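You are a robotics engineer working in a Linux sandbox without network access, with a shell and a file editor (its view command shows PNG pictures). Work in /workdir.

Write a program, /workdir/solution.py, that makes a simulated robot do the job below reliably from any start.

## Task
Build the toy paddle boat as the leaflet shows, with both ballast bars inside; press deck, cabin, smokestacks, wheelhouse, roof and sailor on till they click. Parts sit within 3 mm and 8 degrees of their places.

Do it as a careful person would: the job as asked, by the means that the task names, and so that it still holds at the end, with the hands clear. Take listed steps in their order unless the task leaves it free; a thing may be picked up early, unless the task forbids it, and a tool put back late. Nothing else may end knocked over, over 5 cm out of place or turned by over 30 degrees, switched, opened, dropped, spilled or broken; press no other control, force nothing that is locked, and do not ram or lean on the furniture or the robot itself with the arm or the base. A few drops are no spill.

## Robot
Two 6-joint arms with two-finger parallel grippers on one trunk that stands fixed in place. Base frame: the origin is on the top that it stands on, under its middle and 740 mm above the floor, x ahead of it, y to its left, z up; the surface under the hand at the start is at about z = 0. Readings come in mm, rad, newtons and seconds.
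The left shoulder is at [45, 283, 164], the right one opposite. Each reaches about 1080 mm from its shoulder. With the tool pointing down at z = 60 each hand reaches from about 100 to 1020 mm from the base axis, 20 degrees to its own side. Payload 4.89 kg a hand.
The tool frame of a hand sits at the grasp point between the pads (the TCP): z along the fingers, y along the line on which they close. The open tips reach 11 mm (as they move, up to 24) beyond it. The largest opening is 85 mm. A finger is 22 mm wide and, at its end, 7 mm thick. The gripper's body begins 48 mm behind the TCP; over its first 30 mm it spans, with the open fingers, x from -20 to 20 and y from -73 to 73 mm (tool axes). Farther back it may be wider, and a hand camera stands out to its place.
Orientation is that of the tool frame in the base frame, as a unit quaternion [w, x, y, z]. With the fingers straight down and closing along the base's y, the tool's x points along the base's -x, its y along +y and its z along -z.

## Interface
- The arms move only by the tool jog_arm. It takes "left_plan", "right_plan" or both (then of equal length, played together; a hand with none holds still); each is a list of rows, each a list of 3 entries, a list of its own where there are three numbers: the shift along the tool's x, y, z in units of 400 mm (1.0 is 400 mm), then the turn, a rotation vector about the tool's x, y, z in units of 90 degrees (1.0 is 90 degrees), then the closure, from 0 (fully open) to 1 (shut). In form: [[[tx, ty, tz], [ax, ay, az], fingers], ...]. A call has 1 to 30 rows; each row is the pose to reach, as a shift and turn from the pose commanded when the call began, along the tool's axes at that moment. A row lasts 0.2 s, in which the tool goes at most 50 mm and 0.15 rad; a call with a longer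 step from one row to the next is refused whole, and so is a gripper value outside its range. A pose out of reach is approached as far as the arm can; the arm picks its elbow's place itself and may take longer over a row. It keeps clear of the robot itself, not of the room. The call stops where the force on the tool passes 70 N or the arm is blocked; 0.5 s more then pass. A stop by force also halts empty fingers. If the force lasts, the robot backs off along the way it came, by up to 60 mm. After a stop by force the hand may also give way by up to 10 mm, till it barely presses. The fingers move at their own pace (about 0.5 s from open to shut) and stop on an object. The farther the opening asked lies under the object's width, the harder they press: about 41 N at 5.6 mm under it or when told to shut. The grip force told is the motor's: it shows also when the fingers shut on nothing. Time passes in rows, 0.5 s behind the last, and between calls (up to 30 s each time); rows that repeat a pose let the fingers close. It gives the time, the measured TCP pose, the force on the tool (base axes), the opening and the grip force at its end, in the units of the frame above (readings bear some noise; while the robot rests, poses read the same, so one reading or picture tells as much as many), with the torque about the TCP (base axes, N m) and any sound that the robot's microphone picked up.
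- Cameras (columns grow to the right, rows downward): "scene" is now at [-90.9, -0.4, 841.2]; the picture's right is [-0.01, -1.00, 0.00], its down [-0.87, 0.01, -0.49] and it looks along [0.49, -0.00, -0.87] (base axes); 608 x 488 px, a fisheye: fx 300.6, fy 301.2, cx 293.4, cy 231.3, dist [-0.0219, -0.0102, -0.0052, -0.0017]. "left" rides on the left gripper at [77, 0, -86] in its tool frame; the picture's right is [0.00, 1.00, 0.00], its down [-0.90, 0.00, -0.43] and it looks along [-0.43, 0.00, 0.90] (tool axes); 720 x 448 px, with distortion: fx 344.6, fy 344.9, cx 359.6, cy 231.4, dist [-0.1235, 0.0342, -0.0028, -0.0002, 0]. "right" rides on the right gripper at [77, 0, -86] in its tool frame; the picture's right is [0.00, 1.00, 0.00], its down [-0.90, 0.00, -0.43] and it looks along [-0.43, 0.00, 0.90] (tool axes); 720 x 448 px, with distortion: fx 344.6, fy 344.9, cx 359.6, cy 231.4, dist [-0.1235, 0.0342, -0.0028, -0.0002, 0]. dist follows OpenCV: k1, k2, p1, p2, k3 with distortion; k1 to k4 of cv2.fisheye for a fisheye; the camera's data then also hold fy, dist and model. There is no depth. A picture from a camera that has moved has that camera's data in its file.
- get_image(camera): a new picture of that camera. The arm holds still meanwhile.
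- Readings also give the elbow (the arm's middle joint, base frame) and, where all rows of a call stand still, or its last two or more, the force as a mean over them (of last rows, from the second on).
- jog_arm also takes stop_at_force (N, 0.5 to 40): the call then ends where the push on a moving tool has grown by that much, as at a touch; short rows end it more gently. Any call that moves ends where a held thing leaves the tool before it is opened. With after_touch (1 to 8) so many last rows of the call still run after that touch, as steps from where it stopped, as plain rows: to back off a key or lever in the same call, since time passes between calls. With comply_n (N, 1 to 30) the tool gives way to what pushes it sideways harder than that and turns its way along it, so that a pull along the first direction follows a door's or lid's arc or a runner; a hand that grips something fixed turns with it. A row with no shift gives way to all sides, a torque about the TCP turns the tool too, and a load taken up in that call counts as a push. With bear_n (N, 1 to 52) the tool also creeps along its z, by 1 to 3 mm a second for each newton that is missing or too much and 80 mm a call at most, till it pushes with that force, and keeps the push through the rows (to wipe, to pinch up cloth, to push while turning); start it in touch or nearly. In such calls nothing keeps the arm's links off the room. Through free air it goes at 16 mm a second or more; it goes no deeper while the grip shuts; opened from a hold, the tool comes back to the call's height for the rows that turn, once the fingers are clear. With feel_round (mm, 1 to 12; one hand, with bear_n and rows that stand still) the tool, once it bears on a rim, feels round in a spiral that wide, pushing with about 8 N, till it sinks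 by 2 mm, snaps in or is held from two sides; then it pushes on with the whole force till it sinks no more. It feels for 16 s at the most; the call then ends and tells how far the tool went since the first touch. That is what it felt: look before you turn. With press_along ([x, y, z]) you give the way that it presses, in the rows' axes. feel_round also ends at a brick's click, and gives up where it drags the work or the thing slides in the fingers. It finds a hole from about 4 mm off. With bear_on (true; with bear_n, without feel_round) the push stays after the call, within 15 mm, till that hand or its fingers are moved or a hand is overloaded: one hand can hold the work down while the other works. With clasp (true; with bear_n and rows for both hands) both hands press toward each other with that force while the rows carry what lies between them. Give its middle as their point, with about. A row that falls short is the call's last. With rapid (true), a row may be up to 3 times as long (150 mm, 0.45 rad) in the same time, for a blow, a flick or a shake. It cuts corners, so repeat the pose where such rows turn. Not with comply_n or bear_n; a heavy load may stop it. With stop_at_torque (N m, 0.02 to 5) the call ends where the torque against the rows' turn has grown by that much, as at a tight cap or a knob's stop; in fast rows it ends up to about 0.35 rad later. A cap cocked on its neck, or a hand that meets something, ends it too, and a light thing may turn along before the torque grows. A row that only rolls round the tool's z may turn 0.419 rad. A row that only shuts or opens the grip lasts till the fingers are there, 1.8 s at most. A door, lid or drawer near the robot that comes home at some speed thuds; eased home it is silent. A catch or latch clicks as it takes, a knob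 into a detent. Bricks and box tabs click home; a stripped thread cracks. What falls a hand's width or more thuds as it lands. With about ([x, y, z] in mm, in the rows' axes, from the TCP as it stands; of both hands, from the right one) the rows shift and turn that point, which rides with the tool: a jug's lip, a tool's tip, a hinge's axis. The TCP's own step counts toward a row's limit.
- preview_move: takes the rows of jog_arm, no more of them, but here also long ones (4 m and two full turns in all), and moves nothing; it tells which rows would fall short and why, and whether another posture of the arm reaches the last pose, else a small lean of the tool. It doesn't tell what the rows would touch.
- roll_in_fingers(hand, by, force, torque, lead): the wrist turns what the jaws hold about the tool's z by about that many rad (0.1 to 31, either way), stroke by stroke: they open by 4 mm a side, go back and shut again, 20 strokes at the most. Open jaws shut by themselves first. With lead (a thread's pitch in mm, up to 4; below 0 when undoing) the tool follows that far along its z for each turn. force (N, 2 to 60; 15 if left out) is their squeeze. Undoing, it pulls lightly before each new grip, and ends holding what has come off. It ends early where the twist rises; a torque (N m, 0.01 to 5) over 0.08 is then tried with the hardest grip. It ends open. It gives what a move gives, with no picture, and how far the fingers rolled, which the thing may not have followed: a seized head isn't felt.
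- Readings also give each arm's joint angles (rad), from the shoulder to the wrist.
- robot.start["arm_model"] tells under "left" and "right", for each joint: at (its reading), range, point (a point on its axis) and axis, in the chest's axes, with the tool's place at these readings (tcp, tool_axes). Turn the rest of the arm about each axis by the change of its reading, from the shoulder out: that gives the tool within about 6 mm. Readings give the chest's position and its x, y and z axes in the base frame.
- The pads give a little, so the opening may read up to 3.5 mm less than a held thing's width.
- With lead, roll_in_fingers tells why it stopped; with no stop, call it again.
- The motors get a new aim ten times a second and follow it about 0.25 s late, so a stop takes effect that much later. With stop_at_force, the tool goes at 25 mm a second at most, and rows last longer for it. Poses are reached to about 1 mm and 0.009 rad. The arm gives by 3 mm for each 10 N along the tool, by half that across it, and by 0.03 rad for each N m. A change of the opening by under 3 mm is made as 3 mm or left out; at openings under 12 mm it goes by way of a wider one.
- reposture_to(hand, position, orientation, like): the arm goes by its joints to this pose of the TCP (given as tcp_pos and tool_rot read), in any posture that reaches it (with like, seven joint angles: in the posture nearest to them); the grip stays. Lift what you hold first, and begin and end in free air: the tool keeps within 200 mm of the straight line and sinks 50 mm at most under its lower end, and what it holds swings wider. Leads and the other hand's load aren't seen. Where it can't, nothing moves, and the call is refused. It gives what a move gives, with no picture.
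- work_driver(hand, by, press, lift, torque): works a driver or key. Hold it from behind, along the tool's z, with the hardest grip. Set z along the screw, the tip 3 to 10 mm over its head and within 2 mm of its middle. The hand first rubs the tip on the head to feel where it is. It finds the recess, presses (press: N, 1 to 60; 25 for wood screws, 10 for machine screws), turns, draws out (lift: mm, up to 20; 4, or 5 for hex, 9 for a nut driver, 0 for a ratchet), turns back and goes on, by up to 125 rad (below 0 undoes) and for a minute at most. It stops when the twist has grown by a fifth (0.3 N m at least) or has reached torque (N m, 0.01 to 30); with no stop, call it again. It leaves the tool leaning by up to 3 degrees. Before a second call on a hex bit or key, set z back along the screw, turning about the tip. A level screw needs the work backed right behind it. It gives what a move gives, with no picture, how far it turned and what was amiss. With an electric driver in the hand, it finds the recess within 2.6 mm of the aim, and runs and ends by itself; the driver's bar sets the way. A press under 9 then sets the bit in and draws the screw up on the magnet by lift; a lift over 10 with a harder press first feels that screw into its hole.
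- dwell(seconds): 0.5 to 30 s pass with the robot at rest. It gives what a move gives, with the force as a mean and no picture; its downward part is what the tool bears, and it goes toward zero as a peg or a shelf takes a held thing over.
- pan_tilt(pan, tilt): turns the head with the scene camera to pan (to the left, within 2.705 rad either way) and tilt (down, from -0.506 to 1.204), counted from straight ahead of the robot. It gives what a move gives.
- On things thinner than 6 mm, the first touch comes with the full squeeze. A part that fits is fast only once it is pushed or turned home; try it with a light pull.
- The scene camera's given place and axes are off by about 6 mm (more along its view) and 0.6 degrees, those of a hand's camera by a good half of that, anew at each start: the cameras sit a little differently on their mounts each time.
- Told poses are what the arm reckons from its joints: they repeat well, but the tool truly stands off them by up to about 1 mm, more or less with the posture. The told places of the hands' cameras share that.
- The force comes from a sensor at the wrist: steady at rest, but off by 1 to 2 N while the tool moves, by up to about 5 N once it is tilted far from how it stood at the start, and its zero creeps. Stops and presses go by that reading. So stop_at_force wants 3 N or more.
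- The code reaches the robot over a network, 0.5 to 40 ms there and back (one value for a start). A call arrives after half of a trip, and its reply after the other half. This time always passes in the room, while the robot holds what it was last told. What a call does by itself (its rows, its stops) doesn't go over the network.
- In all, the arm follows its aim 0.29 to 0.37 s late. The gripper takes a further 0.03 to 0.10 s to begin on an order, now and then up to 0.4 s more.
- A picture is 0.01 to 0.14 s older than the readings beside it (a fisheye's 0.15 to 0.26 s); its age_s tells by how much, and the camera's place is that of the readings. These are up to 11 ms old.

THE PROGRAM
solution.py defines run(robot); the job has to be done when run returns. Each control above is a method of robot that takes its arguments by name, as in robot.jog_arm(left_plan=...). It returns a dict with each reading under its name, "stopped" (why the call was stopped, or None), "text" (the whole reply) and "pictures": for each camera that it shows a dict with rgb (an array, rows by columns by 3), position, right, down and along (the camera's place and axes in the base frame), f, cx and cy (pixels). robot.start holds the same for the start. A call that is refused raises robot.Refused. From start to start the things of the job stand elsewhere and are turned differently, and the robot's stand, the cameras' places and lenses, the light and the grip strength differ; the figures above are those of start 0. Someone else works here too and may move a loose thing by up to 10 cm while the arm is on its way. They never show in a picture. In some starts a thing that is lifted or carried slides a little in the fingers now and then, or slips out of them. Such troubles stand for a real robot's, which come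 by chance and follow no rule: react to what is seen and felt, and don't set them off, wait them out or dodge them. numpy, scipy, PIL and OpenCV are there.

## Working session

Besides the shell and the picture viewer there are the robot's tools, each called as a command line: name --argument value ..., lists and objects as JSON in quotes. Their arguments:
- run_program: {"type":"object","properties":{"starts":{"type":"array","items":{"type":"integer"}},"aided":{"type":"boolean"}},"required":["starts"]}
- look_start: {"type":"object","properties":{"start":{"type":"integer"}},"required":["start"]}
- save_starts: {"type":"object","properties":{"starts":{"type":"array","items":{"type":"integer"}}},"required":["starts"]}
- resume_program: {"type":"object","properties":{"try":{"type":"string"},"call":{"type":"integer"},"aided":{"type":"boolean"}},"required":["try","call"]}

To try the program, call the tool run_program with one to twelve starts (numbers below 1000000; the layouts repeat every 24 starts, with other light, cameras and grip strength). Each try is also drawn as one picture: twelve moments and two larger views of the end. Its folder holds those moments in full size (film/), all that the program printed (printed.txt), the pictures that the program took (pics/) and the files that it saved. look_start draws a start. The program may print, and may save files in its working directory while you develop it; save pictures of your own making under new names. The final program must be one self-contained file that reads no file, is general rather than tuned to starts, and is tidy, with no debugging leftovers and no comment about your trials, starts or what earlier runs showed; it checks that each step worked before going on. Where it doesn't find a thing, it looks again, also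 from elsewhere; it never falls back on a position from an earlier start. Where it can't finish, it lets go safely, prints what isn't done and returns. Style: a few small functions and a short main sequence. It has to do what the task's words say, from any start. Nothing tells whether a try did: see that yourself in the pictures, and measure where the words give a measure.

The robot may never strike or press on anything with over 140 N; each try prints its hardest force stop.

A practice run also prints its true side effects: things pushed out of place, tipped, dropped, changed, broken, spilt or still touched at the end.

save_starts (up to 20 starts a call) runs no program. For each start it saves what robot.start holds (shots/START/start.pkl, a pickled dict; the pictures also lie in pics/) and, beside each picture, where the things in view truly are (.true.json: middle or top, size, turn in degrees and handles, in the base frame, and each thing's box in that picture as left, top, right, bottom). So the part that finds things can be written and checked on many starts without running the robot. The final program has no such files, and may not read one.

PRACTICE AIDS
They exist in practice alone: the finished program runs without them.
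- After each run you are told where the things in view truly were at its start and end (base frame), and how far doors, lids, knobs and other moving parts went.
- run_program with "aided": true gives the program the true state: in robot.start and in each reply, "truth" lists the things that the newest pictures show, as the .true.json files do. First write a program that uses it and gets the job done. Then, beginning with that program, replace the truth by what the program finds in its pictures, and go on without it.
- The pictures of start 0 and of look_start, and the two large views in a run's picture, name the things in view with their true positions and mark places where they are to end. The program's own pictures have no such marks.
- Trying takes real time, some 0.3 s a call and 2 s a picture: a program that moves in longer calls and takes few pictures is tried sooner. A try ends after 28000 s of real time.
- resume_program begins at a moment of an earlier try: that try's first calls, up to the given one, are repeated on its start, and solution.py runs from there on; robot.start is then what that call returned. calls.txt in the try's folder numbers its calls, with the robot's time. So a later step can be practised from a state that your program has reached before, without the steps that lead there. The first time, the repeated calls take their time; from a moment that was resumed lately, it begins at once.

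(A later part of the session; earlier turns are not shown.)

```bash
cd /workdir && cat dev/vision.py dev/plan.py
```

```text
from parts import *
from arm import *

# ---------------------------------------------------------------- pictures

BOARD_COLOUR = np.array([112.0, 126.0, 123.0])
HUES = {"red": (0, 13), "yellow": (53, 11), "orange": (26, 10), "green": (128, 28), "blue": (222, 20), "wood": (28, 14)}


def ramp(values, low, high):
    return np.clip((values - low) / (high - low), 0, 1)


def camera_pose(picture):
    left, _, right = np.linalg.svd(np.array([picture["right"], picture["down"], picture["along"]]).T)
    return pose(picture["position"], left @ right)


class View:
    """A picture; `nominal` is the camera's pose as the robot reckons it and `mount` its true offset from that."""

    def __init__(self, picture, nominal, mount=np.eye(4), hand=np.empty((0, 3, 3))):
        self.nominal, self.pose, self.hand = nominal, nominal @ mount, hand
        self.focal, self.middle = np.array([picture["f"], picture["fy"]]), np.array([picture["cx"], picture["cy"]])
        self.lens, self.fisheye = picture["dist"], picture["model"] == "fisheye"
        self.image = cv2.GaussianBlur(np.float32(picture["rgb"]), (0, 0), 0.6)
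        self.tint(BOARD_COLOUR)

    def project(self, points):
        local = apply(inv(self.pose), points)
        flat = local[..., :2] / np.maximum(local[..., 2:], 1)
        square = (flat ** 2).sum(-1, keepdims=True) + 1e-12
        if self.fisheye:
            theta = np.arctan(np.sqrt(square))
            flat = flat / np.sqrt(square) * theta * np.polyval([*self.lens[::-1], 1], theta ** 2)
        else:
            k1, k2, p1, p2, k3 = self.lens
            radial = np.polyval([k3, k2, k1, 1], np.minimum(square, 2.5))
            flat = flat * (radial + 2 * (flat @ [p2, p1])[..., None]) + square * [p2, p1]
        return flat * self.focal + self.middle

    def inside(self, pixels):
        return ((pixels > 4) & (pixels < np.array(self.image.shape[1::-1]) - 5)).all(-1)

    def unobstructed(self, pixels):
        """In the picture and clear of the open fingers."""
        across, down = np.moveaxis((pixels - self.middle) / self.focal, -1, 0)
        return self.inside(pixels) & (self.fisheye | (down < 0.1) | ((abs(across) < 0.26) & (down < 0.49)))

    def balance(self, board):
        """Take the board's colour for the measure of light and colour cast."""
        pixels = self.project(apply(board.pose, grid(*BOARD_SIZE, 10)))
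        seen = sample(self.image, pixels[self.unobstructed(pixels)])
        seen = seen[np.ptp(seen, axis=1) < 0.3 * seen.max(1)]
        if len(seen) > 10:
            self.tint(np.median(seen, 0))

    def tint(self, board_colour):
        """Rate how much each pixel looks like each of COLOURS."""
        gain = BOARD_COLOUR / board_colour
        balanced = np.where(self.image.min(2, keepdims=True) > 245, gain.mean(), gain) * self.image
        hue, saturation, value = cv2.split(cv2.cvtColor(np.float32(balanced), cv2.COLOR_RGB2HSV))
        rates = {name: ramp(abs((hue - centre + 180) % 360 - 180), width + 6, width)
                 * ramp(saturation, 0.15, 0.35) * ramp(value, 15, 35) for name, (centre, width) in HUES.items()}
        rates["orange"] *= ramp(saturation, 0.36, 0.6) / 2 + ramp(value, 70, 130) / 2
        rates["board"] = ramp(balanced @ [-0.5, 1, -0.5] / (balanced.sum(2) + 1), 0.006, 0.018)
        grey = ramp(saturation, 0.33, 0.18)
        rates["white"] = grey * np.maximum(ramp(value, 145, 185), (1 - rates["board"]) * ramp(value, 80, 120))
        rates["black"] = ramp(value, 90, 60)
        rates["steel"] = grey * np.maximum(1 - rates["board"], 0.3 + 0.7 * ramp(value, 145, 170))
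        self.rates = np.stack([rates[name] for name in COLOURS]).astype(np.float32)

    def rate(self, colours, pixels):
        whole = np.clip(np.rint(pixels), 0, np.array(self.image.shape[1::-1]) - 1).astype(int)
        return self.rates[colours, whole[..., 1], whole[..., 0]]


def grid(half_x, half_y, spacing):
    x, y = np.meshgrid(np.arange(-half_x, half_x + 0.1, spacing), np.arange(-half_y, half_y + 0.1, spacing))
    return np.stack([x, y, 0 * x], -1)


def sample(image, pixels):
    flat = np.resize(np.float32(pixels), (np.size(pixels) // 2048 + 1, 1024, 2))
    values = cv2.remap(image, flat, None, cv2.INTER_CUBIC, borderMode=cv2.BORDER_REPLICATE)
    return values.reshape(-1, 3)[:np.size(pixels) // 2].reshape(*np.shape(pixels)[:-1], 3)


def contrast(difference):
    """The size of a colour difference, in which a mere change of brightness counts half."""
    return norm(difference - 0.5 * difference.mean(-1, keepdims=True))


# ---------------------------------------------------------------- fitting shapes to pictures

def hidden(eye, points, triangles):
    a, b, c = np.float32(triangles - eye).transpose(1, 0, 2)
    normals = np.cross(b - a, c - a)
    depth = (normals * a).sum(1)
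    a, b, c, normals, depth = (values[depth < 0] for values in (a, b, c, normals, depth))
    rays = np.float32(points - eye - 0.8 * unit(points - eye))
    within = (rays @ np.cross(a, b).T < 0) & (rays @ np.cross(b, c).T < 0) & (rays @ np.cross(c, a).T < 0)
    return (within & (rays @ normals.T < depth)).any(1)


def in_sight(view, thing, points, scenery):
    """Which of a thing's points neither the hand, the thing itself nor the scenery hides."""
    eye = view.pose[:3, 3]
    triangles = [view.hand, apply(thing.pose, thing.shape.triangles)]
    for other in scenery:
        if other is not thing and other.pose is not None:
            cones = sum(np.degrees(np.arcsin(min(1, t.shape.radius / norm(t.centre() - eye)))) for t in (thing, other))
            if angle(thing.centre() - eye, other.centre() - eye) < cones:
                triangles.append(apply(other.pose, other.shape.triangles))
    return view.inside(view.project(points)) & ~hidden(eye, points, np.vstack(triangles))


def skyward(poses):
    """Upward in the frames of the poses, scaled so that its product with the normal of a box's upper faces is over 1."""
    return poses[..., 2, :3] / (0.85 * abs(poses[..., 2, :3]).max(-1, keepdims=True))


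def trace(view, thing, scenery, reach):
    """Match a thing's visible edges to the picture's, up to `reach` pixels away.

    Gives the edge points, how far each lies from its match (px), how that changes with the point's place,
    how strong the match is and whether the point is on the outline.
    """
    shape = thing.shape
    facing = ((apply(inv(thing.pose), view.pose[:3, 3]) - shape.edges[:, :1]) * shape.sides).sum(2) > 0
    outline = (facing[:, 0] != facing[:, 1]) | (facing.all(1) & shape.painted)
    visible = outline | (facing.all(1) & shape.creased)
    if shape.shiny:
        outline = visible = (facing & (shape.sides @ skyward(thing.pose) > 1)).any(1)
    index = np.flatnonzero(visible[shape.edge_of])
    index = index[in_sight(view, thing, apply(thing.pose, shape.edge_points[index]), scenery)]
    points, ends = apply(thing.pose, shape.edge_points[index]), apply(thing.pose, shape.edges[shape.edge_of[index]])
    pixels = view.project(points)
    gradient = (view.project(points[:, None] + 0.01 * np.eye(3)) - pixels[:, None]) / 0.01
    along = unit(np.einsum("ni,nij->nj", ends[:, 1] - ends[:, 0], gradient))
    across = along @ [[0, 1], [-1, 0]]
    steps = np.arange(-reach - 1, reach + 1.01, 0.25)
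    profile = sum(sample(view.image, (pixels + k * along)[:, None] + steps[:, None] * across[:, None]) for k in (-1, 0, 1)) / 3
    slope = contrast(profile[:, 4:] - profile[:, :-4])
    before, peak, after, steps = slope[:, :-2], slope[:, 1:-1], slope[:, 2:], steps[3:-3]
    height = peak * ((peak >= after) & (peak > before))
    best = np.arange(len(index)), np.argmax(height * np.exp(-0.5 * (steps / reach) ** 2), 1)
    misses = steps[best[1]] + np.clip((before - after)[best] / (8 * (before - 2 * peak + after)[best] - 1e-6), -0.125, 0.125)
    return points, misses, np.einsum("nij,nj->ni", gradient, across), ramp(height[best], 3, 18), outline[shape.edge_of[index]]


def fit(things, views, scenery, spread, reaches=(5, 4, 3, 2, 1.5, 1.5), frame=None):
    """Move things as one till their edges match the views; `spread` (mm, rad) is what to expect in `frame`."""
    frame = pose(things[0].centre()) if frame is None else frame
    relative = [inv(frame) @ thing.pose for thing in things]
    stiffness, correction = 1 / np.square(spread), np.zeros(6)
    for reach in reaches:
        normal, pull, moved = np.diag(stiffness), -stiffness * correction, frame @ twist(correction)
        for view in views:
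            points, misses, gradients, strength, outline = map(np.concatenate, zip(*(
                trace(view, thing, scenery, reach) for thing in things)))
            weights = strength * np.where(outline, 1, 0.5) / (1 + (misses / (0.3 * reach)) ** 2)
            weights *= min(1, 60 / (weights.sum() + 1)) / 0.35 ** 2
            rows = np.c_[gradients @ frame[:3, :3], np.cross(points - moved[:3, 3], gradients) @ frame[:3, :3]]
            normal += rows.T @ (rows * weights[:, None])
            pull += rows.T @ (weights * misses)
        correction += np.linalg.solve(normal, pull)
        for thing, offset in zip(things, relative):
            thing.pose = frame @ twist(correction) @ offset


def evidence(thing, views, scenery):
    """The shares of a thing's visible edges and surface that the views bear out, and how much of it they show."""
    edges, paint, shown = [np.zeros(2)], [np.zeros(2)], 0
    points, normals, colours = thing.shape.skin
    points, normals, upper = apply(thing.pose, points), normals @ thing.pose[:3, :3].T, normals @ skyward(thing.pose) > 1
    for view in views:
        _, misses, _, strength, outline = trace(view, thing, scenery, 2)
        weights = np.where(outline, 1, 0.5)
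        edges.append([weights @ (strength * ramp(abs(misses), 1.6, 0.6)), weights.sum()])
        front = ((unit(view.pose[:3, 3] - points) * normals).sum(1) > 0.25) & (upper | (not thing.shape.shiny))
        seen = np.flatnonzero(front)[in_sight(view, thing, points[front], scenery)]
        paint.append([view.rate(colours[seen], view.project(points[seen])).sum(), len(seen)])
        shown = max(shown, len(seen) / max(1, front.sum()))
    return *(good / max(count, 10) for good, count in (np.sum(edges, 0), np.sum(paint, 0))), shown


def likeness(shape, poses, views, blur):
    """A quick rating of many poses by the contrast across the outline, taken `blur` mm to each side."""
    points, sides = shape.edge_points, shape.sides[shape.edge_of]
    total, count = np.zeros(len(poses)), np.zeros(len(poses))
    for view in views:
        eyes = np.einsum("pji,pj->pi", poses[:, :3, :3], view.pose[:3, 3] - poses[:, :3, 3])
        facing = np.tensordot(eyes, sides, (1, 2)) > (sides * points[:, None]).sum(2)
        if shape.shiny:
            facing &= np.tensordot(skyward(poses), sides, (1, 2)) > 1
        which, index = np.nonzero(facing[..., 0] != facing[..., 1])
        edges = shape.edges[shape.edge_of[index]]
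        outward = unit(np.cross(edges[:, 1] - edges[:, 0], points[index] - eyes[which]))
        behind = sides[index, facing[which, index, 0].astype(int)] if shape.shiny else sides[index].sum(1)
        outward *= blur * np.sign((outward * behind).sum(1))[:, None]
        inner, outer = (view.project(np.einsum("nij,nj->ni", poses[which, :3, :3], points[index] + way) + poses[which, :3, 3])
                        for way in (-outward, outward))
        colours = shape.colours[shape.edge_of[index], facing[which, index, 1].astype(int)]
        step = ramp(contrast(sample(view.image, inner) - sample(view.image, outer)), 4, 40)
        rating = view.rate(colours, inner) * (0.2 + step) - 0.2 * view.rate(colours, outer)
        seen = view.unobstructed(outer)
        total += np.bincount(which, rating * seen, len(poses))
        count += np.bincount(which, 0.1 + 0.9 * seen, len(poses))
    return total / np.maximum(count, 1)
from cell import *

# ---------------------------------------------------------------- choosing grasps

PICK_SPREAD, RELEASE_SPREAD = 11, 8
DETOUR_WORTH, DETOUR_COST = 45, 12


class Grasp:
    """A way to hold a part: the tool's pose in the part's frame, the width between the pads and how poor a hold it is."""

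    def __init__(self, tool, width, cost=0):
        self.tool, self.width, self.cost = tool, width, cost


@cache
def grasps(part):
    skin, found = part.shape.surface(spacing=0.7)[0], []
    for rank, (pinch, width) in enumerate(part.pinches):
        tip = tip_depth(width)
        for lean, back in itertools.product(range(0, 360 if part.order % 2 else 181, 15), (0, 2, 4, 6)):
            tool = pinch @ turn(Y, lean) @ DOWN @ shift(z=2 - back - tip)
            x, y, z = apply(inv(tool), skin).T
            touched = ramp(tip - z, 0, 3) @ ((abs(y) > width / 2 - 0.4) & (abs(x) < 10) & (z > tip - 37))
            if touched and box_distance(apply(inv(tool), part.shape.cloud), gripper_boxes(width + 3)).min() > 0.7:
                found.append((touched, rank, tool, width))
    most = max(found, key=first)[0]
    return [Grasp(tool @ flip, width, rank + 4 * np.log2(most / touched) ** 1.3)
            for touched, rank, tool, width in found if touched > 0.15 * most for flip in (np.eye(4), turn(Z, 180))]


def way_in(tool):
    """The direction from which open fingers come down on either side of a part."""
    return unit(Z - tool[2, 1] * tool[:3, 1])


class Stances:
    """The tool poses in which each of some grasps holds a part at each of some targets, with their costs."""

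    def __init__(self, space, holds, targets, spread):
        self.space, self.tools = space, targets @ np.array([hold.tool for hold in holds])[:, None]
        self.boxes = [gripper_boxes(min(FULL_OPENING, hold.width + spread), hold.width) for hold in holds]
        lean = np.degrees(np.arccos(np.clip(-self.tools[..., 2, 2], -1, 1)))
        cant = np.degrees(np.arcsin(np.clip(abs(self.tools[..., 2, 1]), 0, 1)))
        self.costs = np.where((lean < 65) & (cant < 35), 0.06 * lean + 0.002 * lean ** 2 + 0.1 * cant, np.inf)
        for costs, tools, boxes in zip(self.costs, self.tools, self.boxes):
            open_to = np.isfinite(costs)
            costs[open_to] += crowding(space.floor_gap(tools[open_to], boxes)) / 2
        open_to = np.isfinite(self.costs)
        self.costs[open_to] += space.strain(self.tools[open_to], way=[shift(z=z) for z in (0, 70)])

    def best(self, hold):
        def rate(k):
            tool = self.tools[hold, k]
            gap = np.inf
            for up in (0, 7, 15, 25, 40, 60):
                gap = min(gap, self.space.hand_gap(pose(up * way_in(tool)) @ tool, self.boxes[hold])) if gap else 0
            return self.costs[hold, k] + crowding(gap), tool

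        return cheapest(self.costs[hold], rate)


def crowding(gap):
    return np.where(gap > 0.8, 8 / np.clip(gap, 0.8, 10) - 0.8, np.inf)


def seat_targets(cell, part):
    return np.vstack([cell.hull.pose @ shift(z=part.drop) @ part.seats[k] @ part.likenesses for k in cell.free_seats(part)])


def choose_grasp(cell, part, targets):
    """The best (arm, grasp, tool pose) to pick a part up so that it can be put down at one of the targets."""
    holds, options = grasps(part), []
    for arm in cell.arms:
        space = Space(cell, arm, without=[part])
        picks = Stances(space, holds, part.pose @ part.likenesses, PICK_SPREAD)
        usable = np.flatnonzero(np.isfinite(picks.costs.min(1)))
        if len(usable):
            places = Stances(space, [holds[k] for k in usable], targets, RELEASE_SPREAD)
            own = np.array([holds[k].cost for k in usable]) + cell.switching_cost(arm)

            def rate(k):
                cost, tool = picks.best(usable[k])
                return own[k] + cost + (places.best(k)[0] if np.isfinite(cost) else 0), (arm, holds[usable[k]].width, tool)

            options.append(cheapest(own + picks.costs[usable].min(1) + places.costs.min(1), rate))
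    return min(options, key=first, default=(np.inf, None))


def stance_for(cell, arm, targets):
    """The tool pose that puts the load at the best of the targets; the fingers may touch down a little before it."""
    for lift in (0, 2, 5):
        space, hold = Space(cell, arm, without=[arm.load]), Grasp(inv(arm.grip), arm.width)
        cost, tool = Stances(space, [hold], shift(z=lift) @ targets, RELEASE_SPREAD).best(0)
        if np.isfinite(cost):
            return shift(z=-lift) @ tool
    raise Setback(f"the {arm.load.name} can't be put down as it is held")


def free_spots(cell, part, count=3):
    """Spots on the board with room round them, near the boat and away from the table's edge."""
    size = part.shape.radius
    spots = apply(cell.board.pose, grid(*BOARD_SIZE - min(size, 45) - 15, 10).reshape(-1, 3))
    things = [thing for thing in cell.scenery() if thing is not part]
    room = cKDTree(np.vstack([apply(thing.pose, thing.shape.cloud)[:, :2] for thing in things])).query(spots[:, :2])[0] - size
    chosen = []
    exposure = ramp(apply(inv(cell.board.pose), spots)[:, 1], 0, -BOARD_SIZE[1])
    for k in np.argsort(0.1 * norm(spots - cell.hull.centre()) + 20 * exposure - np.minimum(room, 50)):
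        if len(chosen) < count and room[k] > -0.1 * size and all(norm(spots[k] - spot) > 120 for spot in chosen):
            chosen.append(spots[k])
    return chosen


def resting_places(cell, part):
    """Poses in which a part can be laid down on the board."""
    places = []
    for rest in part.rests:
        corners, centre = apply(rest, part.shape.corners), apply(rest, part.shape.centre)
        if norm(corners[corners[:, 2] < 0.5, :2] - centre[:2]).max() > 0.3 * centre[2]:
            yaws = [0] if part.order == ROUND and abs(rest[2, 2]) > 0.9 else range(0, 360, 60)
            places += [pose(spot) @ turn(Z, yaw) @ shift(*-centre[:2]) @ rest for spot in free_spots(cell, part) for yaw in yaws]
    return places


def plan_transfer(cell, part):
    """How to pick a part up and the poses to bring it to: its seats, or a resting place from which to reach them."""
    seats, start = seat_targets(cell, part), part.pose
    direct, pick = choose_grasp(cell, part, seats)
    best = direct, (pick, cell.hull, seats)
    if direct > DETOUR_WORTH:
        for place in resting_places(cell, part):
            cost, pick = choose_grasp(cell, part, place @ part.likenesses)
            if cost + DETOUR_COST < best[0]:
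                part.pose = place
                onward = DETOUR_COST + min(choose_grasp(cell, part, seats)[0], 200)
                best, part.pose = min(best, (cost + onward, (pick, cell.board, place @ part.likenesses)), key=first), start
    log("plan", part.name, round(direct, 1), round(best[0], 1))
    if np.isinf(best[0]):
        raise Setback(f"no hand can take the {part.name}")
    return best[1]
```

```bash
cd /workdir && cat dev/motion.py dev/parts.py dev/devsolution.py dev/spy.py
```

```text
from vision import *

# ---------------------------------------------------------------- moving an arm


class Setback(Exception):
    """A step did not work out."""


def between(start, end, fractions):
    step = untwist(inv(start) @ end)
    return np.array([start @ twist(step * fraction) for fraction in fractions])


class Arm(Kinematics):
    def __init__(self, cell, name, side):
        start = cell.robot.start
        model = start["arm_model"][name]
        super().__init__(side, np.add(model["point"][0], start["chest position"]), np.delete(model["range"], 2, 0))
        self.cell, self.name, self.opening = cell, name, FULL_OPENING
        self.lens = inv(self.pose()) @ camera_pose(start["pictures"][name])
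        self.mount, self.calibrated = np.eye(4), False
        self.load = self.grip = self.width = self.berth = None

    def read(self, key):
        return np.array(self.cell.reading[f"{self.name}_{key}"])

    def pose(self):
        return pose(self.read("tcp_pos"), Rotation.from_quat(np.roll(self.read("tool_rot"), -1)).as_matrix())

    def angles(self):
        return np.delete(self.read("joint angles"), 2)

    def boxes(self):
        """Boxes round the hand and what it holds."""
        if not self.load:
            return gripper_boxes(self.opening)
        corners = apply(self.grip, self.load.shape.corners)
        return np.concatenate([gripper_boxes(self.read("grip_width")), [[corners.min(0), corners.max(0)]]])

    def play(self, tools, **options):
        """Run through the tool poses; tells why the robot stopped, if it did."""
        for done in range(0, len(tools), 30):
            steps = [untwist(inv(self.pose()) @ tool) for tool in tools[done:done + 30]]
            rows = [[list(step[:3] / 400), list(step[3:] * 2 / np.pi), 1 - self.opening / FULL_OPENING] for step in steps]
            self.cell.order("jog_arm", **{f"{self.name}_plan": rows}, **options)
            self.follow_load()
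            if self.cell.reading["stopped"]:
                break
        return self.cell.reading["stopped"]

    def follow_load(self):
        part = self.load
        if part:
            part.pose = self.pose() @ self.grip
            if self.read("grip_width") < self.width - 4.5:
                self.load, part.fallen = None, True
                raise Setback(f"the {part.name} slipped out of the fingers")

    def reach(self, tools):
        stopped = self.play(tools)
        if stopped or norm(self.pose()[:3, 3] - tools[-1][:3, 3]) > 6:
            raise Setback(f"the {self.name} arm fell short: {stopped or 'out of reach'}")

    def line(self, goal, stride):
        step = untwist(inv(self.pose()) @ goal)
        count = int(max(norm(step[:3]) / stride, norm(step[3:]) / 0.1)) + 1
        return between(self.pose(), goal, np.arange(1, count + 1) / count)

    def move(self, goal, stride=20):
        self.reach(self.line(goal, stride))

    def feel(self, goal, stride=2, force=4):
        """Move gently toward the goal; tells whether a touch ended the move."""
        return bool(self.play(self.line(goal, stride), stop_at_force=force))

    def feel_round(self):
        """Feel for the seat in a spiral; tells whether the load sank into it."""
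        return "sank" in (self.play([self.pose()] * 2, bear_n=9, feel_round=3, press_along=list(-self.pose()[2, :3])) or "")

    def set_fingers(self, opening):
        self.opening = float(np.clip(opening, 0, FULL_OPENING))
        self.play([self.pose()])

    def headroom(self, tool):
        """How far the hand and its load must rise from a pose to be above everything near them."""
        points = Space(self.cell, self, without=[self.load]).points
        top = points[norm(points[:, :2] - tool[:2, 3]) < 130, 2].max(initial=45)
        return max(0, top + 11 - apply(tool, box_corners(self.boxes()))[:, 2].min())

    def rise(self):
        self.play(self.line(shift(z=self.headroom(self.pose())) @ self.pose(), 10))

    def release(self, spread):
        self.load = None
        self.set_fingers(self.width + spread)
        self.rise()

    def fold(self):
        """Raise the forearm, then lean back, which takes the arm away from whatever stands on the table."""
        swivel, lean, *_, roll = self.angles()
        for lean, forearm in ((lean, max(0.9, lean + 0.5)), (-0.55, 0.75)):
            goal = np.array([swivel, lean, forearm - lean, forearm, np.pi / 2, roll])
            self.reach(self.tool(np.linspace(self.angles(), goal, int(abs(goal - self.angles()).max() / 0.05) + 2)[1:]))
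        self.berth = self.pose()

    def leg(self, start, end):
        """Joint angles along a straight line between two postures."""
        a, b = self.tool([start, end])
        count = int(max(norm(a[:3, 3] - b[:3, 3]) / 30, abs(end - start).max() / 0.08)) + 1
        while True:
            share = np.linspace(0, 1, count + 1)
            tools = a + (b - a) * share[:, None, None]
            tools[:, :3, 2] = unit(tools[:, :3, 2])
            q = self.joints(tools, roll=start[5] + (end[5] - start[5]) * share)
            if count > 150 or not abs(np.diff(q, axis=0)).sum(1).max() > 0.2 and largest_turn(self.tool(q)) < 0.13:
                return q
            count += count // 3 + 1

    def routes(self, goal):
        """Ways to the goal, the lowest and most direct first, each as the postures at its corners."""
        start = self.pose()

        def raised(tool, level):
            return self.joints(shift(z=max(0, level - tool[2, 3])) @ tool)[0]

        origin, last = self.angles(), self.joints(goal)[0]
        for level in (0, 70, 85, 100, 120, 145, 180, 230, 300, 380):
            yield [origin, raised(start, level), raised(goal, level), last]
        for _ in range(150):
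            level = self.cell.random.uniform(80, 450)
            middle = (start[:3, 3] + goal[:3, 3]) / 2 + self.cell.random.normal(0, 130, 3)
            via = self.joints(pose([*middle[:2], level]) @ DOWN, roll=(origin[5] + last[5]) / 2)[0]
            yield [origin, raised(start, min(level, 150)), via, raised(goal, min(level, 150)), last]

    def travel(self, goal):
        """Go to a pose by a way that is clear of everything known."""
        space = Space(self.cell, self, without=[self.load])
        least = min(0, np.nanmin(space.arm_gap(np.array([self.angles(), self.joints(goal)[0]]))) - 2)
        for corners in self.routes(goal):
            if np.isnan(corners).any():
                continue
            legs = [self.leg(a, b) for a, b in zip(corners, corners[1:])]
            if all(len(q) < 150 and (space.arm_gap(q) > least).all() for q in legs) and \
                    all(space.passable(self.tool(q), self.boxes()) for q in legs[1:-1]):
                for q in legs:
                    if abs(q[-1] - q[0]).max() > 0.006:
                        self.reach(self.tool(q[1:]))
                return self.move(goal) if norm(self.pose()[:3, 3] - goal[:3, 3]) > 2 else None
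        raise Setback(f"the {self.name} arm has no clear way")

    def picture(self):
        self.cell.order("dwell", seconds=0.5)
        self.follow_load()
        hand = [prism("black", rectangle(*(high - low)[:2] / 2, *(high + low)[:2] / 2), low[2], high[2], at=self.pose())
                for low, high in gripper_boxes(self.read("grip_width")) + [[-0.5], [0.5]]]
        picture = self.cell.robot.get_image(camera=self.name)["pictures"][self.name]
        view = View(picture, self.pose() @ self.lens, self.mount, Shape(*hand).triangles)
        view.balance(self.cell.board)
        return view


def largest_turn(tools):
    cosines = (np.einsum("nij,nij->n", tools[1:, :3, :3], tools[:-1, :3, :3]) - 1) / 2
    return np.arccos(np.clip(cosines, -1, 1)).max()


class Space:
    """Clearances of one arm and its hand from all that is known to stand around."""

    def __init__(self, cell, arm, without=(), above=-np.inf):
        self.cell, self.arm = cell, arm
        things = [thing for thing in cell.scenery() if thing not in (cell.leaflet, *without)]
        self.points = np.vstack([apply(thing.pose, thing.shape.cloud) for thing in things])
        self.tree, self.points = cKDTree(self.points[::5]), self.points[self.points[:, 2] > above]
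        other = next(other for other in cell.arms if other is not arm)
        resting = other.spheres(other.joints(other.berth))[0]
        self.fixed, self.fixed_radii = np.vstack([POLE, resting]), np.r_[POLE_RADII, other.RADII + 15]

    def arm_gap(self, q):
        """Room to spare round the arm in each posture; NaN where there is no posture."""
        gaps, known = np.full(len(q), np.nan), ~np.isnan(q).any(1)
        if known.any():
            spheres, radii, outer = self.arm.spheres(q[known]), self.arm.RADII, slice(22, 44)
            gaps[known] = np.min([
                (leaflet_gap(self.cell.leaflet.pose, spheres) - radii).min(1) - self.cell.leaflet_margin,
                sphere_gap(spheres, radii, self.fixed, self.fixed_radii),
                (self.tree.query(spheres[:, outer], distance_upper_bound=85)[0] - radii[outer]).min(1) - 10,
                (spheres[:, outer, 2] - radii[outer]).min(1) - 25,
                self.arm.self_gap(spheres)], 0)
        return gaps

    def floor_gap(self, tools, boxes):
        corners = box_corners(boxes) @ tools[:, :3, :3].transpose(0, 2, 1) + tools[:, None, :3, 3]
        return (corners[..., 2] - floor(self.cell.board, corners, overhang=4)).min(1)

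    def hand_gap(self, tool, boxes, enough=10):
        """The hand's distance from the things on the table, up to `enough`."""
        low, high = (apply(tool, box_corners(boxes)).min(0) - enough, apply(tool, box_corners(boxes)).max(0) + enough)
        x, y, z = self.points.T
        near = self.points[(x > low[0]) & (x < high[0]) & (y > low[1]) & (y < high[1]) & (z > low[2])]
        return box_distance(apply(inv(tool), near), boxes).min(initial=enough)

    def passable(self, tools, boxes):
        corners = box_corners(boxes) @ tools[:, :3, :3].transpose(0, 2, 1) + tools[:, None, :3, 3]
        level = 52 if all(part.pose is not None for part in self.cell.parts) else 85
        return (corners[..., 2].min() > level and leaflet_gap(self.cell.leaflet.pose, corners).min() > 8
                and all(self.hand_gap(tool, boxes) >= 10 for tool in tools))

    def strain(self, tools, way=(np.eye(4),)):
        """The cost of each tool pose for the arm, infinite if it can't also be held after each shift of `way`."""
        q = self.arm.joints(tools)
        gaps = np.min([self.arm_gap(self.arm.joints(step @ tools)) for step in way], 0)
        with np.errstate(invalid="ignore"):
            cost = (10 * ramp(gaps, 30, 0) + 10 * ramp(self.arm.room(q), 0.3, 0) + abs(q - self.arm.angles()).max(1)
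                    + self.cell.random.uniform(0, 1e-3 + self.cell.restlessness, len(q)))
            return np.where(gaps > 0, cost, np.inf)


def box_corners(boxes):
    return boxes[:, list(itertools.product((0, 1), repeat=3)), [0, 1, 2]].reshape(-1, 3)
from geo import *

# ---------------------------------------------------------------- the toy, its board and the leaflet
# The boat's x runs to the bow. A part's z runs up from its foot, or along the bar and the wheel's axle.

BOARD_TOP = 9.0
LYING = turn(X, 90)


def boat_outline(inset=0.0):
    half = np.array([(91.8, 3), (85, 10.2), (67, 24.4), (42, 35.4), (12, 39.9), (-84, 39.9), (-89.8, 34)])
    outline = np.vstack([half, half[::-1] * [1, -1]])
    ahead = unit(np.roll(outline, -1, 0) - outline) @ [[0, 1], [-1, 0]]
    behind = np.roll(ahead, 1, 0)
    return outline + inset * (ahead + behind) / (1 + (ahead * behind).sum(1))[:, None]


def pocket(x):
    outer, inner = rectangle(23.4, 10.4, x), rectangle(21.2, 8.2, x)
    return loft("red", (outer, 4), (outer, 6.8), (inner, 6.8), (inner, 4.1))


def fork(y):
    profiles = ([(-134.4, 12.6), (-125.4, 12.6), (-125.4, 28.7), (-128.2, 31.7), (-134.4, 31.7)],
                [(-125.4, 12.6), (-118, 12.6), (-118, 21), (-125.4, 21)],
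                [(-118, 12.6), (-89.8, 12.6), (-89.8, 31.7), (-115.2, 31.7), (-118, 28.7)])
    return [prism("red", profile, y - 2.9, y + 2.9, at=LYING) for profile in profiles]


def stud(colour, radius, foot, top, x, y=0.0):
    return lathe(colour, (radius, foot), (radius, top - 1), (radius - 1, top), x=x, y=y)


HULL = Shape(loft("red", (boat_outline(), 0), (boat_outline(), 31.6), (boat_outline(2.7), 31.6), (boat_outline(2.7), 4)),
             pocket(-50), pocket(10), *fork(25.5), *fork(-25.5))
BEVELLED = np.array([(7, 6.5), (6.5, 7), (-6.5, 7), (-7, 6.5), (-7, -6.5), (-6.5, -7), (6.5, -7), (7, -6.5)])
BAR = Shape(loft("steel", (BEVELLED * 0.93, -20), (BEVELLED, -19.5), (BEVELLED, 19.5), (BEVELLED * 0.93, 20)), shiny=True)
WHEEL = Shape(lathe("yellow", (3, -31), (3, -20), (18.8, -20), (18.8, -17), (3, -17),
                    (3, 17), (18.8, 17), (18.8, 20), (3, 20), (3, 31)))
DECK = Shape(prism("yellow", boat_outline(3.3), 0, 5.1), prism("yellow", boat_outline(), 5.1, 8.7),
             prism("yellow", rectangle(27.7, 14.6, -26), 8.7, 21.1),
             stud("yellow", 3.85, 8.7, 15.7, -77), stud("yellow", 4.8, 8.7, 21.6, 30),
             lathe("yellow", (7.8, 8.7), (7.8, 24.9), (5.8, 24.9), (4.3, 23.4), (4.3, 9), x=60))
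CABIN = Shape(prism("white", rectangle(37, 23, radius=3), 0, 27.7), prism("white", rectangle(8.6, 8.6, 19), 27.7, 35),
              stud("white", 4.3, 27.7, 35.7, -22, 11.5), stud("white", 4.3, 27.7, 35.7, -22, -11.5))
STACK = Shape(lathe("red", (5, 8), (5.8, 0), (7.9, 0), (7.9, 31, "black"), (7.9, 39.4), (7.5, 39.8, "red"), (5.7, 39.8, "black")))
WHEELHOUSE = Shape(prism("blue", rectangle(16.9, 16.9, radius=3), 0, 24.7), prism("blue", rectangle(6.6, 6.6), 24.7, 30.4))
ROOF = Shape(loft("green", (rectangle(6.9, 6.9, radius=0.1), 6), (rectangle(6.9, 6.9, radius=0.1), 0),
                  (rectangle(20, 20, radius=5), 0), (rectangle(20, 20, radius=5), 9.4)))
RING = Shape(lathe("orange", (7.3, 0), (12.6, 0), (14.1, 1.6), (14.7, 4.5), (14.1, 7.4), (12.6, 9),
                   (7.3, 9), (5.8, 7.5), (5.8, 1.5), (7.3, 0.01)))
SAILOR = Shape(lathe("blue", (8.3, 0), (8.3, 18.9), (4.3, 22, "wood"), (6.5, 24.2), (6.5, 31.9, "white"),
                     (7.7, 32), (7.7, 36), (6.2, 37)))
MAST = Shape(lathe("white", (4, 0), (4, 50.9, "green"), (7.4, 51), (7.4, 63), (4.5, 66)))

BOARD_SIZE = np.array([335.0, 140.0])
BOARD = Shape(prism("board", rectangle(*BOARD_SIZE, radius=10), -BOARD_TOP, 0),
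              *[prism("wood", rectangle(10, 4, x, y), 0, 5) for x in (-25, 41) for y in (-5, 85)],
              *[prism("wood", rectangle(3, 23, x, -60), 0, 4) for x in (-254, -286)],
              prism("white", rectangle(49.5, 6.8, -272.5, -127.2), 0, 0.3),
              lathe("wood", (11, 0), (11, 16), (5, 16), (5, 1), x=45, y=-85))
HULL_ON_BOARD = shift(43.3, 40)
LEAFLET = Shape(prism("white", rectangle(210, 152, y=152), -1, 1, at=shift(y=-96) @ turn(X, 59.65)),
                prism("white", rectangle(210, 96.5), 0, 3))


def floor(board, points, overhang=0):
    """The height of the board or the table under points."""
    return BOARD_TOP * (abs(apply(inv(board.pose), points)[..., :2]) < BOARD_SIZE + overhang).all(-1)


class Thing:
    def __init__(self, name, shape, pose=None):
        self.name, self.shape, self.pose = name, shape, pose

    def centre(self):
        return apply(self.pose, self.shape.centre)


class Part(Thing):
    """A loose part.

    seats:   its possible places in the hull's frame
    order:   how many turns about its z leave it looking the same; `reversible` if it may be turned end over end
    pinches: (frame on the line between the finger tips, closing along the frame's y; width) for each way to hold it
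    entry:   how far above its seat it first meets the boat when it is off the mark
    button:  where to press it, if it clicks
    drop:    how far above its seat it is let go, if the boat would tip under the hand there
    """

    def __init__(self, name, shape, seats, order, pinches, entry, button=None, drop=0, reversible=False, lying=False):
        super().__init__(name, shape)
        self.seats, self.order, self.pinches, self.entry, self.button, self.drop = seats, order, pinches, entry, button, drop
        flips = [np.eye(4)] + [pose(shape.centre) @ turn(Y, 180) @ pose(-shape.centre)] * reversible
        self.likenesses = np.array([flip @ turn(Z, 360 * k / order) for flip in flips for k in range(order)])
        self.reversible, self.seat, self.presses, self.clicked, self.fallen = reversible, None, 0, False, False
        self.rests = []
        for rest in [LYING] * lying + [turn(axis, degrees) for axis in (X, Y) for degrees in (0, 90, -90, 180)]:
            if all((self.likenesses[:, :3, :3] @ known[2, :3] @ rest[2, :3]).max() < 0.9 for known in self.rests):
                self.rests.append(pose(-apply(rest, shape.beacon[1]) * (1, 1, 0) - apply(rest, shape.corners).min(0) * Z) @ rest)


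ROUND = 24


def kit():
    """The parts in the leaflet's order."""
    pockets = [shift(x, 0, 11) @ turn(Y, 90) for x in (-50, 10)]
    bar_pinches = [(shift(), 14), (shift(z=8), 14), (LYING, 40), (LYING @ shift(x=5), 40)]
    wheel_pinches = [(LYING @ shift(z=7), 40), (LYING @ shift(z=12), 40), (shift(z=18.5), 37.6), (shift(z=30), 6)]
    deck_pinches = [(shift(-12, 0, 13), 29.2), (shift(-30, 0, 13), 29.2), (shift(-26, 0, 13) @ turn(Z, 90), 55.4)]
    stack_pinches = [(shift(z=22), 15.8), (shift(z=28), 15.8), (shift(z=19.9) @ LYING, 39.8)]
    sailor_pinches = [(shift(z=10), 16.6), (shift(z=15), 16.6), (shift(z=18.5) @ LYING, 37)]
    funnels = [shift(-48, y, 64) for y in (11.5, -11.5)]
    return [
        *[Part("ballast bar", BAR, pockets, 4, bar_pinches, 3, reversible=True, lying=True) for _ in pockets],
        Part("paddle wheel", WHEEL, [shift(-121.7, 0, 24) @ LYING], ROUND, wheel_pinches, 8, drop=5, reversible=True, lying=True),
        Part("deck", DECK, [shift(z=27)], 1, deck_pinches, 5, button=(-12, 0, 21.1)),
        Part("cabin", CABIN, [shift(-26, 0, 36)], 1, [(shift(z=13), 46), (shift(z=13) @ turn(Z, 90), 74)], 12, button=(-4, 0, 27.7)),
        *[Part("smokestack", STACK, funnels, ROUND, stack_pinches, 8, button=(0, 0, 39.8), lying=True) for _ in funnels],
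        Part("wheelhouse", WHEELHOUSE, [shift(-7, 0, 64)], 4, [(shift(z=12), 33.8)], 7, button=(0, 0, 30.4)),
        Part("roof", ROOF, [shift(-7, 0, 89)], 4, [(shift(z=4), 40)], 6, button=(0, 0, 9.4)),
        Part("life ring", RING, [shift(30, 0, 36)], ROUND, [(shift(z=3.8), 29.4)], 12, reversible=True),
        Part("sailor", SAILOR, [shift(-77, 0, 36)], ROUND, sailor_pinches, 7, button=(0, 0, 37), lying=True),
        Part("mast", MAST, [shift(60, 0, 36)], ROUND, [(shift(z=54), 14.8), (shift(z=38), 8)], 16)]
import os,sys
os.environ['OMP_NUM_THREADS']=os.environ['OPENBLAS_NUM_THREADS']='1'
sys.path.insert(0,'/workdir/dev')
import job,numpy as np
from spy import Spy
np.set_printoptions(precision=2, suppress=True, linewidth=200)
def run(robot):
    spy=Spy(robot); init=job.Cell.__init__
    def hook(self,r): init(self,r); spy.cell=self
    job.Cell.__init__=hook
    job.run(spy)
"""Development wrapper round the robot: logs calls, keeps truth and pictures."""
import pickle,time,numpy as np
SKIP=('t:','left_','right_','chest','head','left joints','right joints')
class Spy:
    def __init__(s,robot):
        s.r=robot; s.start=robot.start; s.Refused=robot.Refused; s.last=robot.start; s.n=0; s.pics=0; s.truth=robot.start.get('truth',[]); s.extra={}
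        s.t0=time.time(); s.cell=None
    def world(s):
        c=s.cell
        return c and dict(poses=[t.pose for t in (c.board,c.leaflet,c.hull,*c.parts)],seats=[p.seat for p in c.parts],mounts={a.name:a.mount for a in c.arms},lenses={a.name:a.lens for a in c.arms},load=[c.parts.index(a.load) for a in c.arms if a.load])
    KEY={'ballast bar':'bar','paddle wheel':'paddle wheel','deck':'deck','cabin':'cabin','smokestack':'smokestack','wheelhouse':'boat wheelhouse','roof':'roof','life ring':'ring','sailor':'sailor','mast':'mast','hull':'hull'}
    def check(s,part):
        if part.pose is None: return 'nopose'
        c=part.centre(); T=[t for t in s.truth if s.KEY[part.name] in t['name']]
        if not T: return f'at {np.round(c,1)}'
        t=min(T,key=lambda t:np.linalg.norm(c-t['centre']))
        n=getattr(part,'order',1); dy=(np.degrees(np.arctan2(part.pose[1,0],part.pose[0,0]))-t['yaw']+180/n)%(360/n)-180/n
        return f'ERR {np.round(c-t["centre"],1)}'+(f' yaw {dy:.1f}' if n<5 and 'bar' not in part.name else '')
    def __getattr__(s,name):
        def call(**kw):
            r=getattr(s.r,name)(**kw); s.n+=1
            if r.get('truth') and name=='get_image': s.truth=r['truth']
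            if name=='get_image':
                s.pics+=1
                p=dict(r['pictures'][kw['camera']]); p['truth']=r.get('truth'); p['cam']=kw['camera']; p['call']=s.n
                p['read']={k:v for k,v in s.last.items() if k not in('pictures','truth','arm_model','text')}
                p.update(s.extra); p['world']=s.world() ; pickle.dump(p,open(f'v_{s.pics:03d}.pkl','wb'))
                line=f'picture {s.pics} {kw["camera"]}'
            else:
                s.last=r; h='left' if 'left_plan' in kw else 'right'
                rows=kw.get(h+'_plan',[])
                line=f'{name} {h[0]}{len(rows)} {({k:v for k,v in kw.items() if "plan" not in k}) or ""} t={r["t"]:.0f} {np.round(r[h+"_tcp_pos"],1)} F={np.round(r[h+"_force"],1)} w={r[h+"_grip_width"]} g={r[h+"_grasp_force"]} '+' | '.join(l for l in r['text'].split('\n') if l and not l.startswith(SKIP))
            with open('log.txt','a') as f: print(f'    #{s.n} [{time.time()-s.t0:.0f}s]',line,file=f)
            return r
        return call
```

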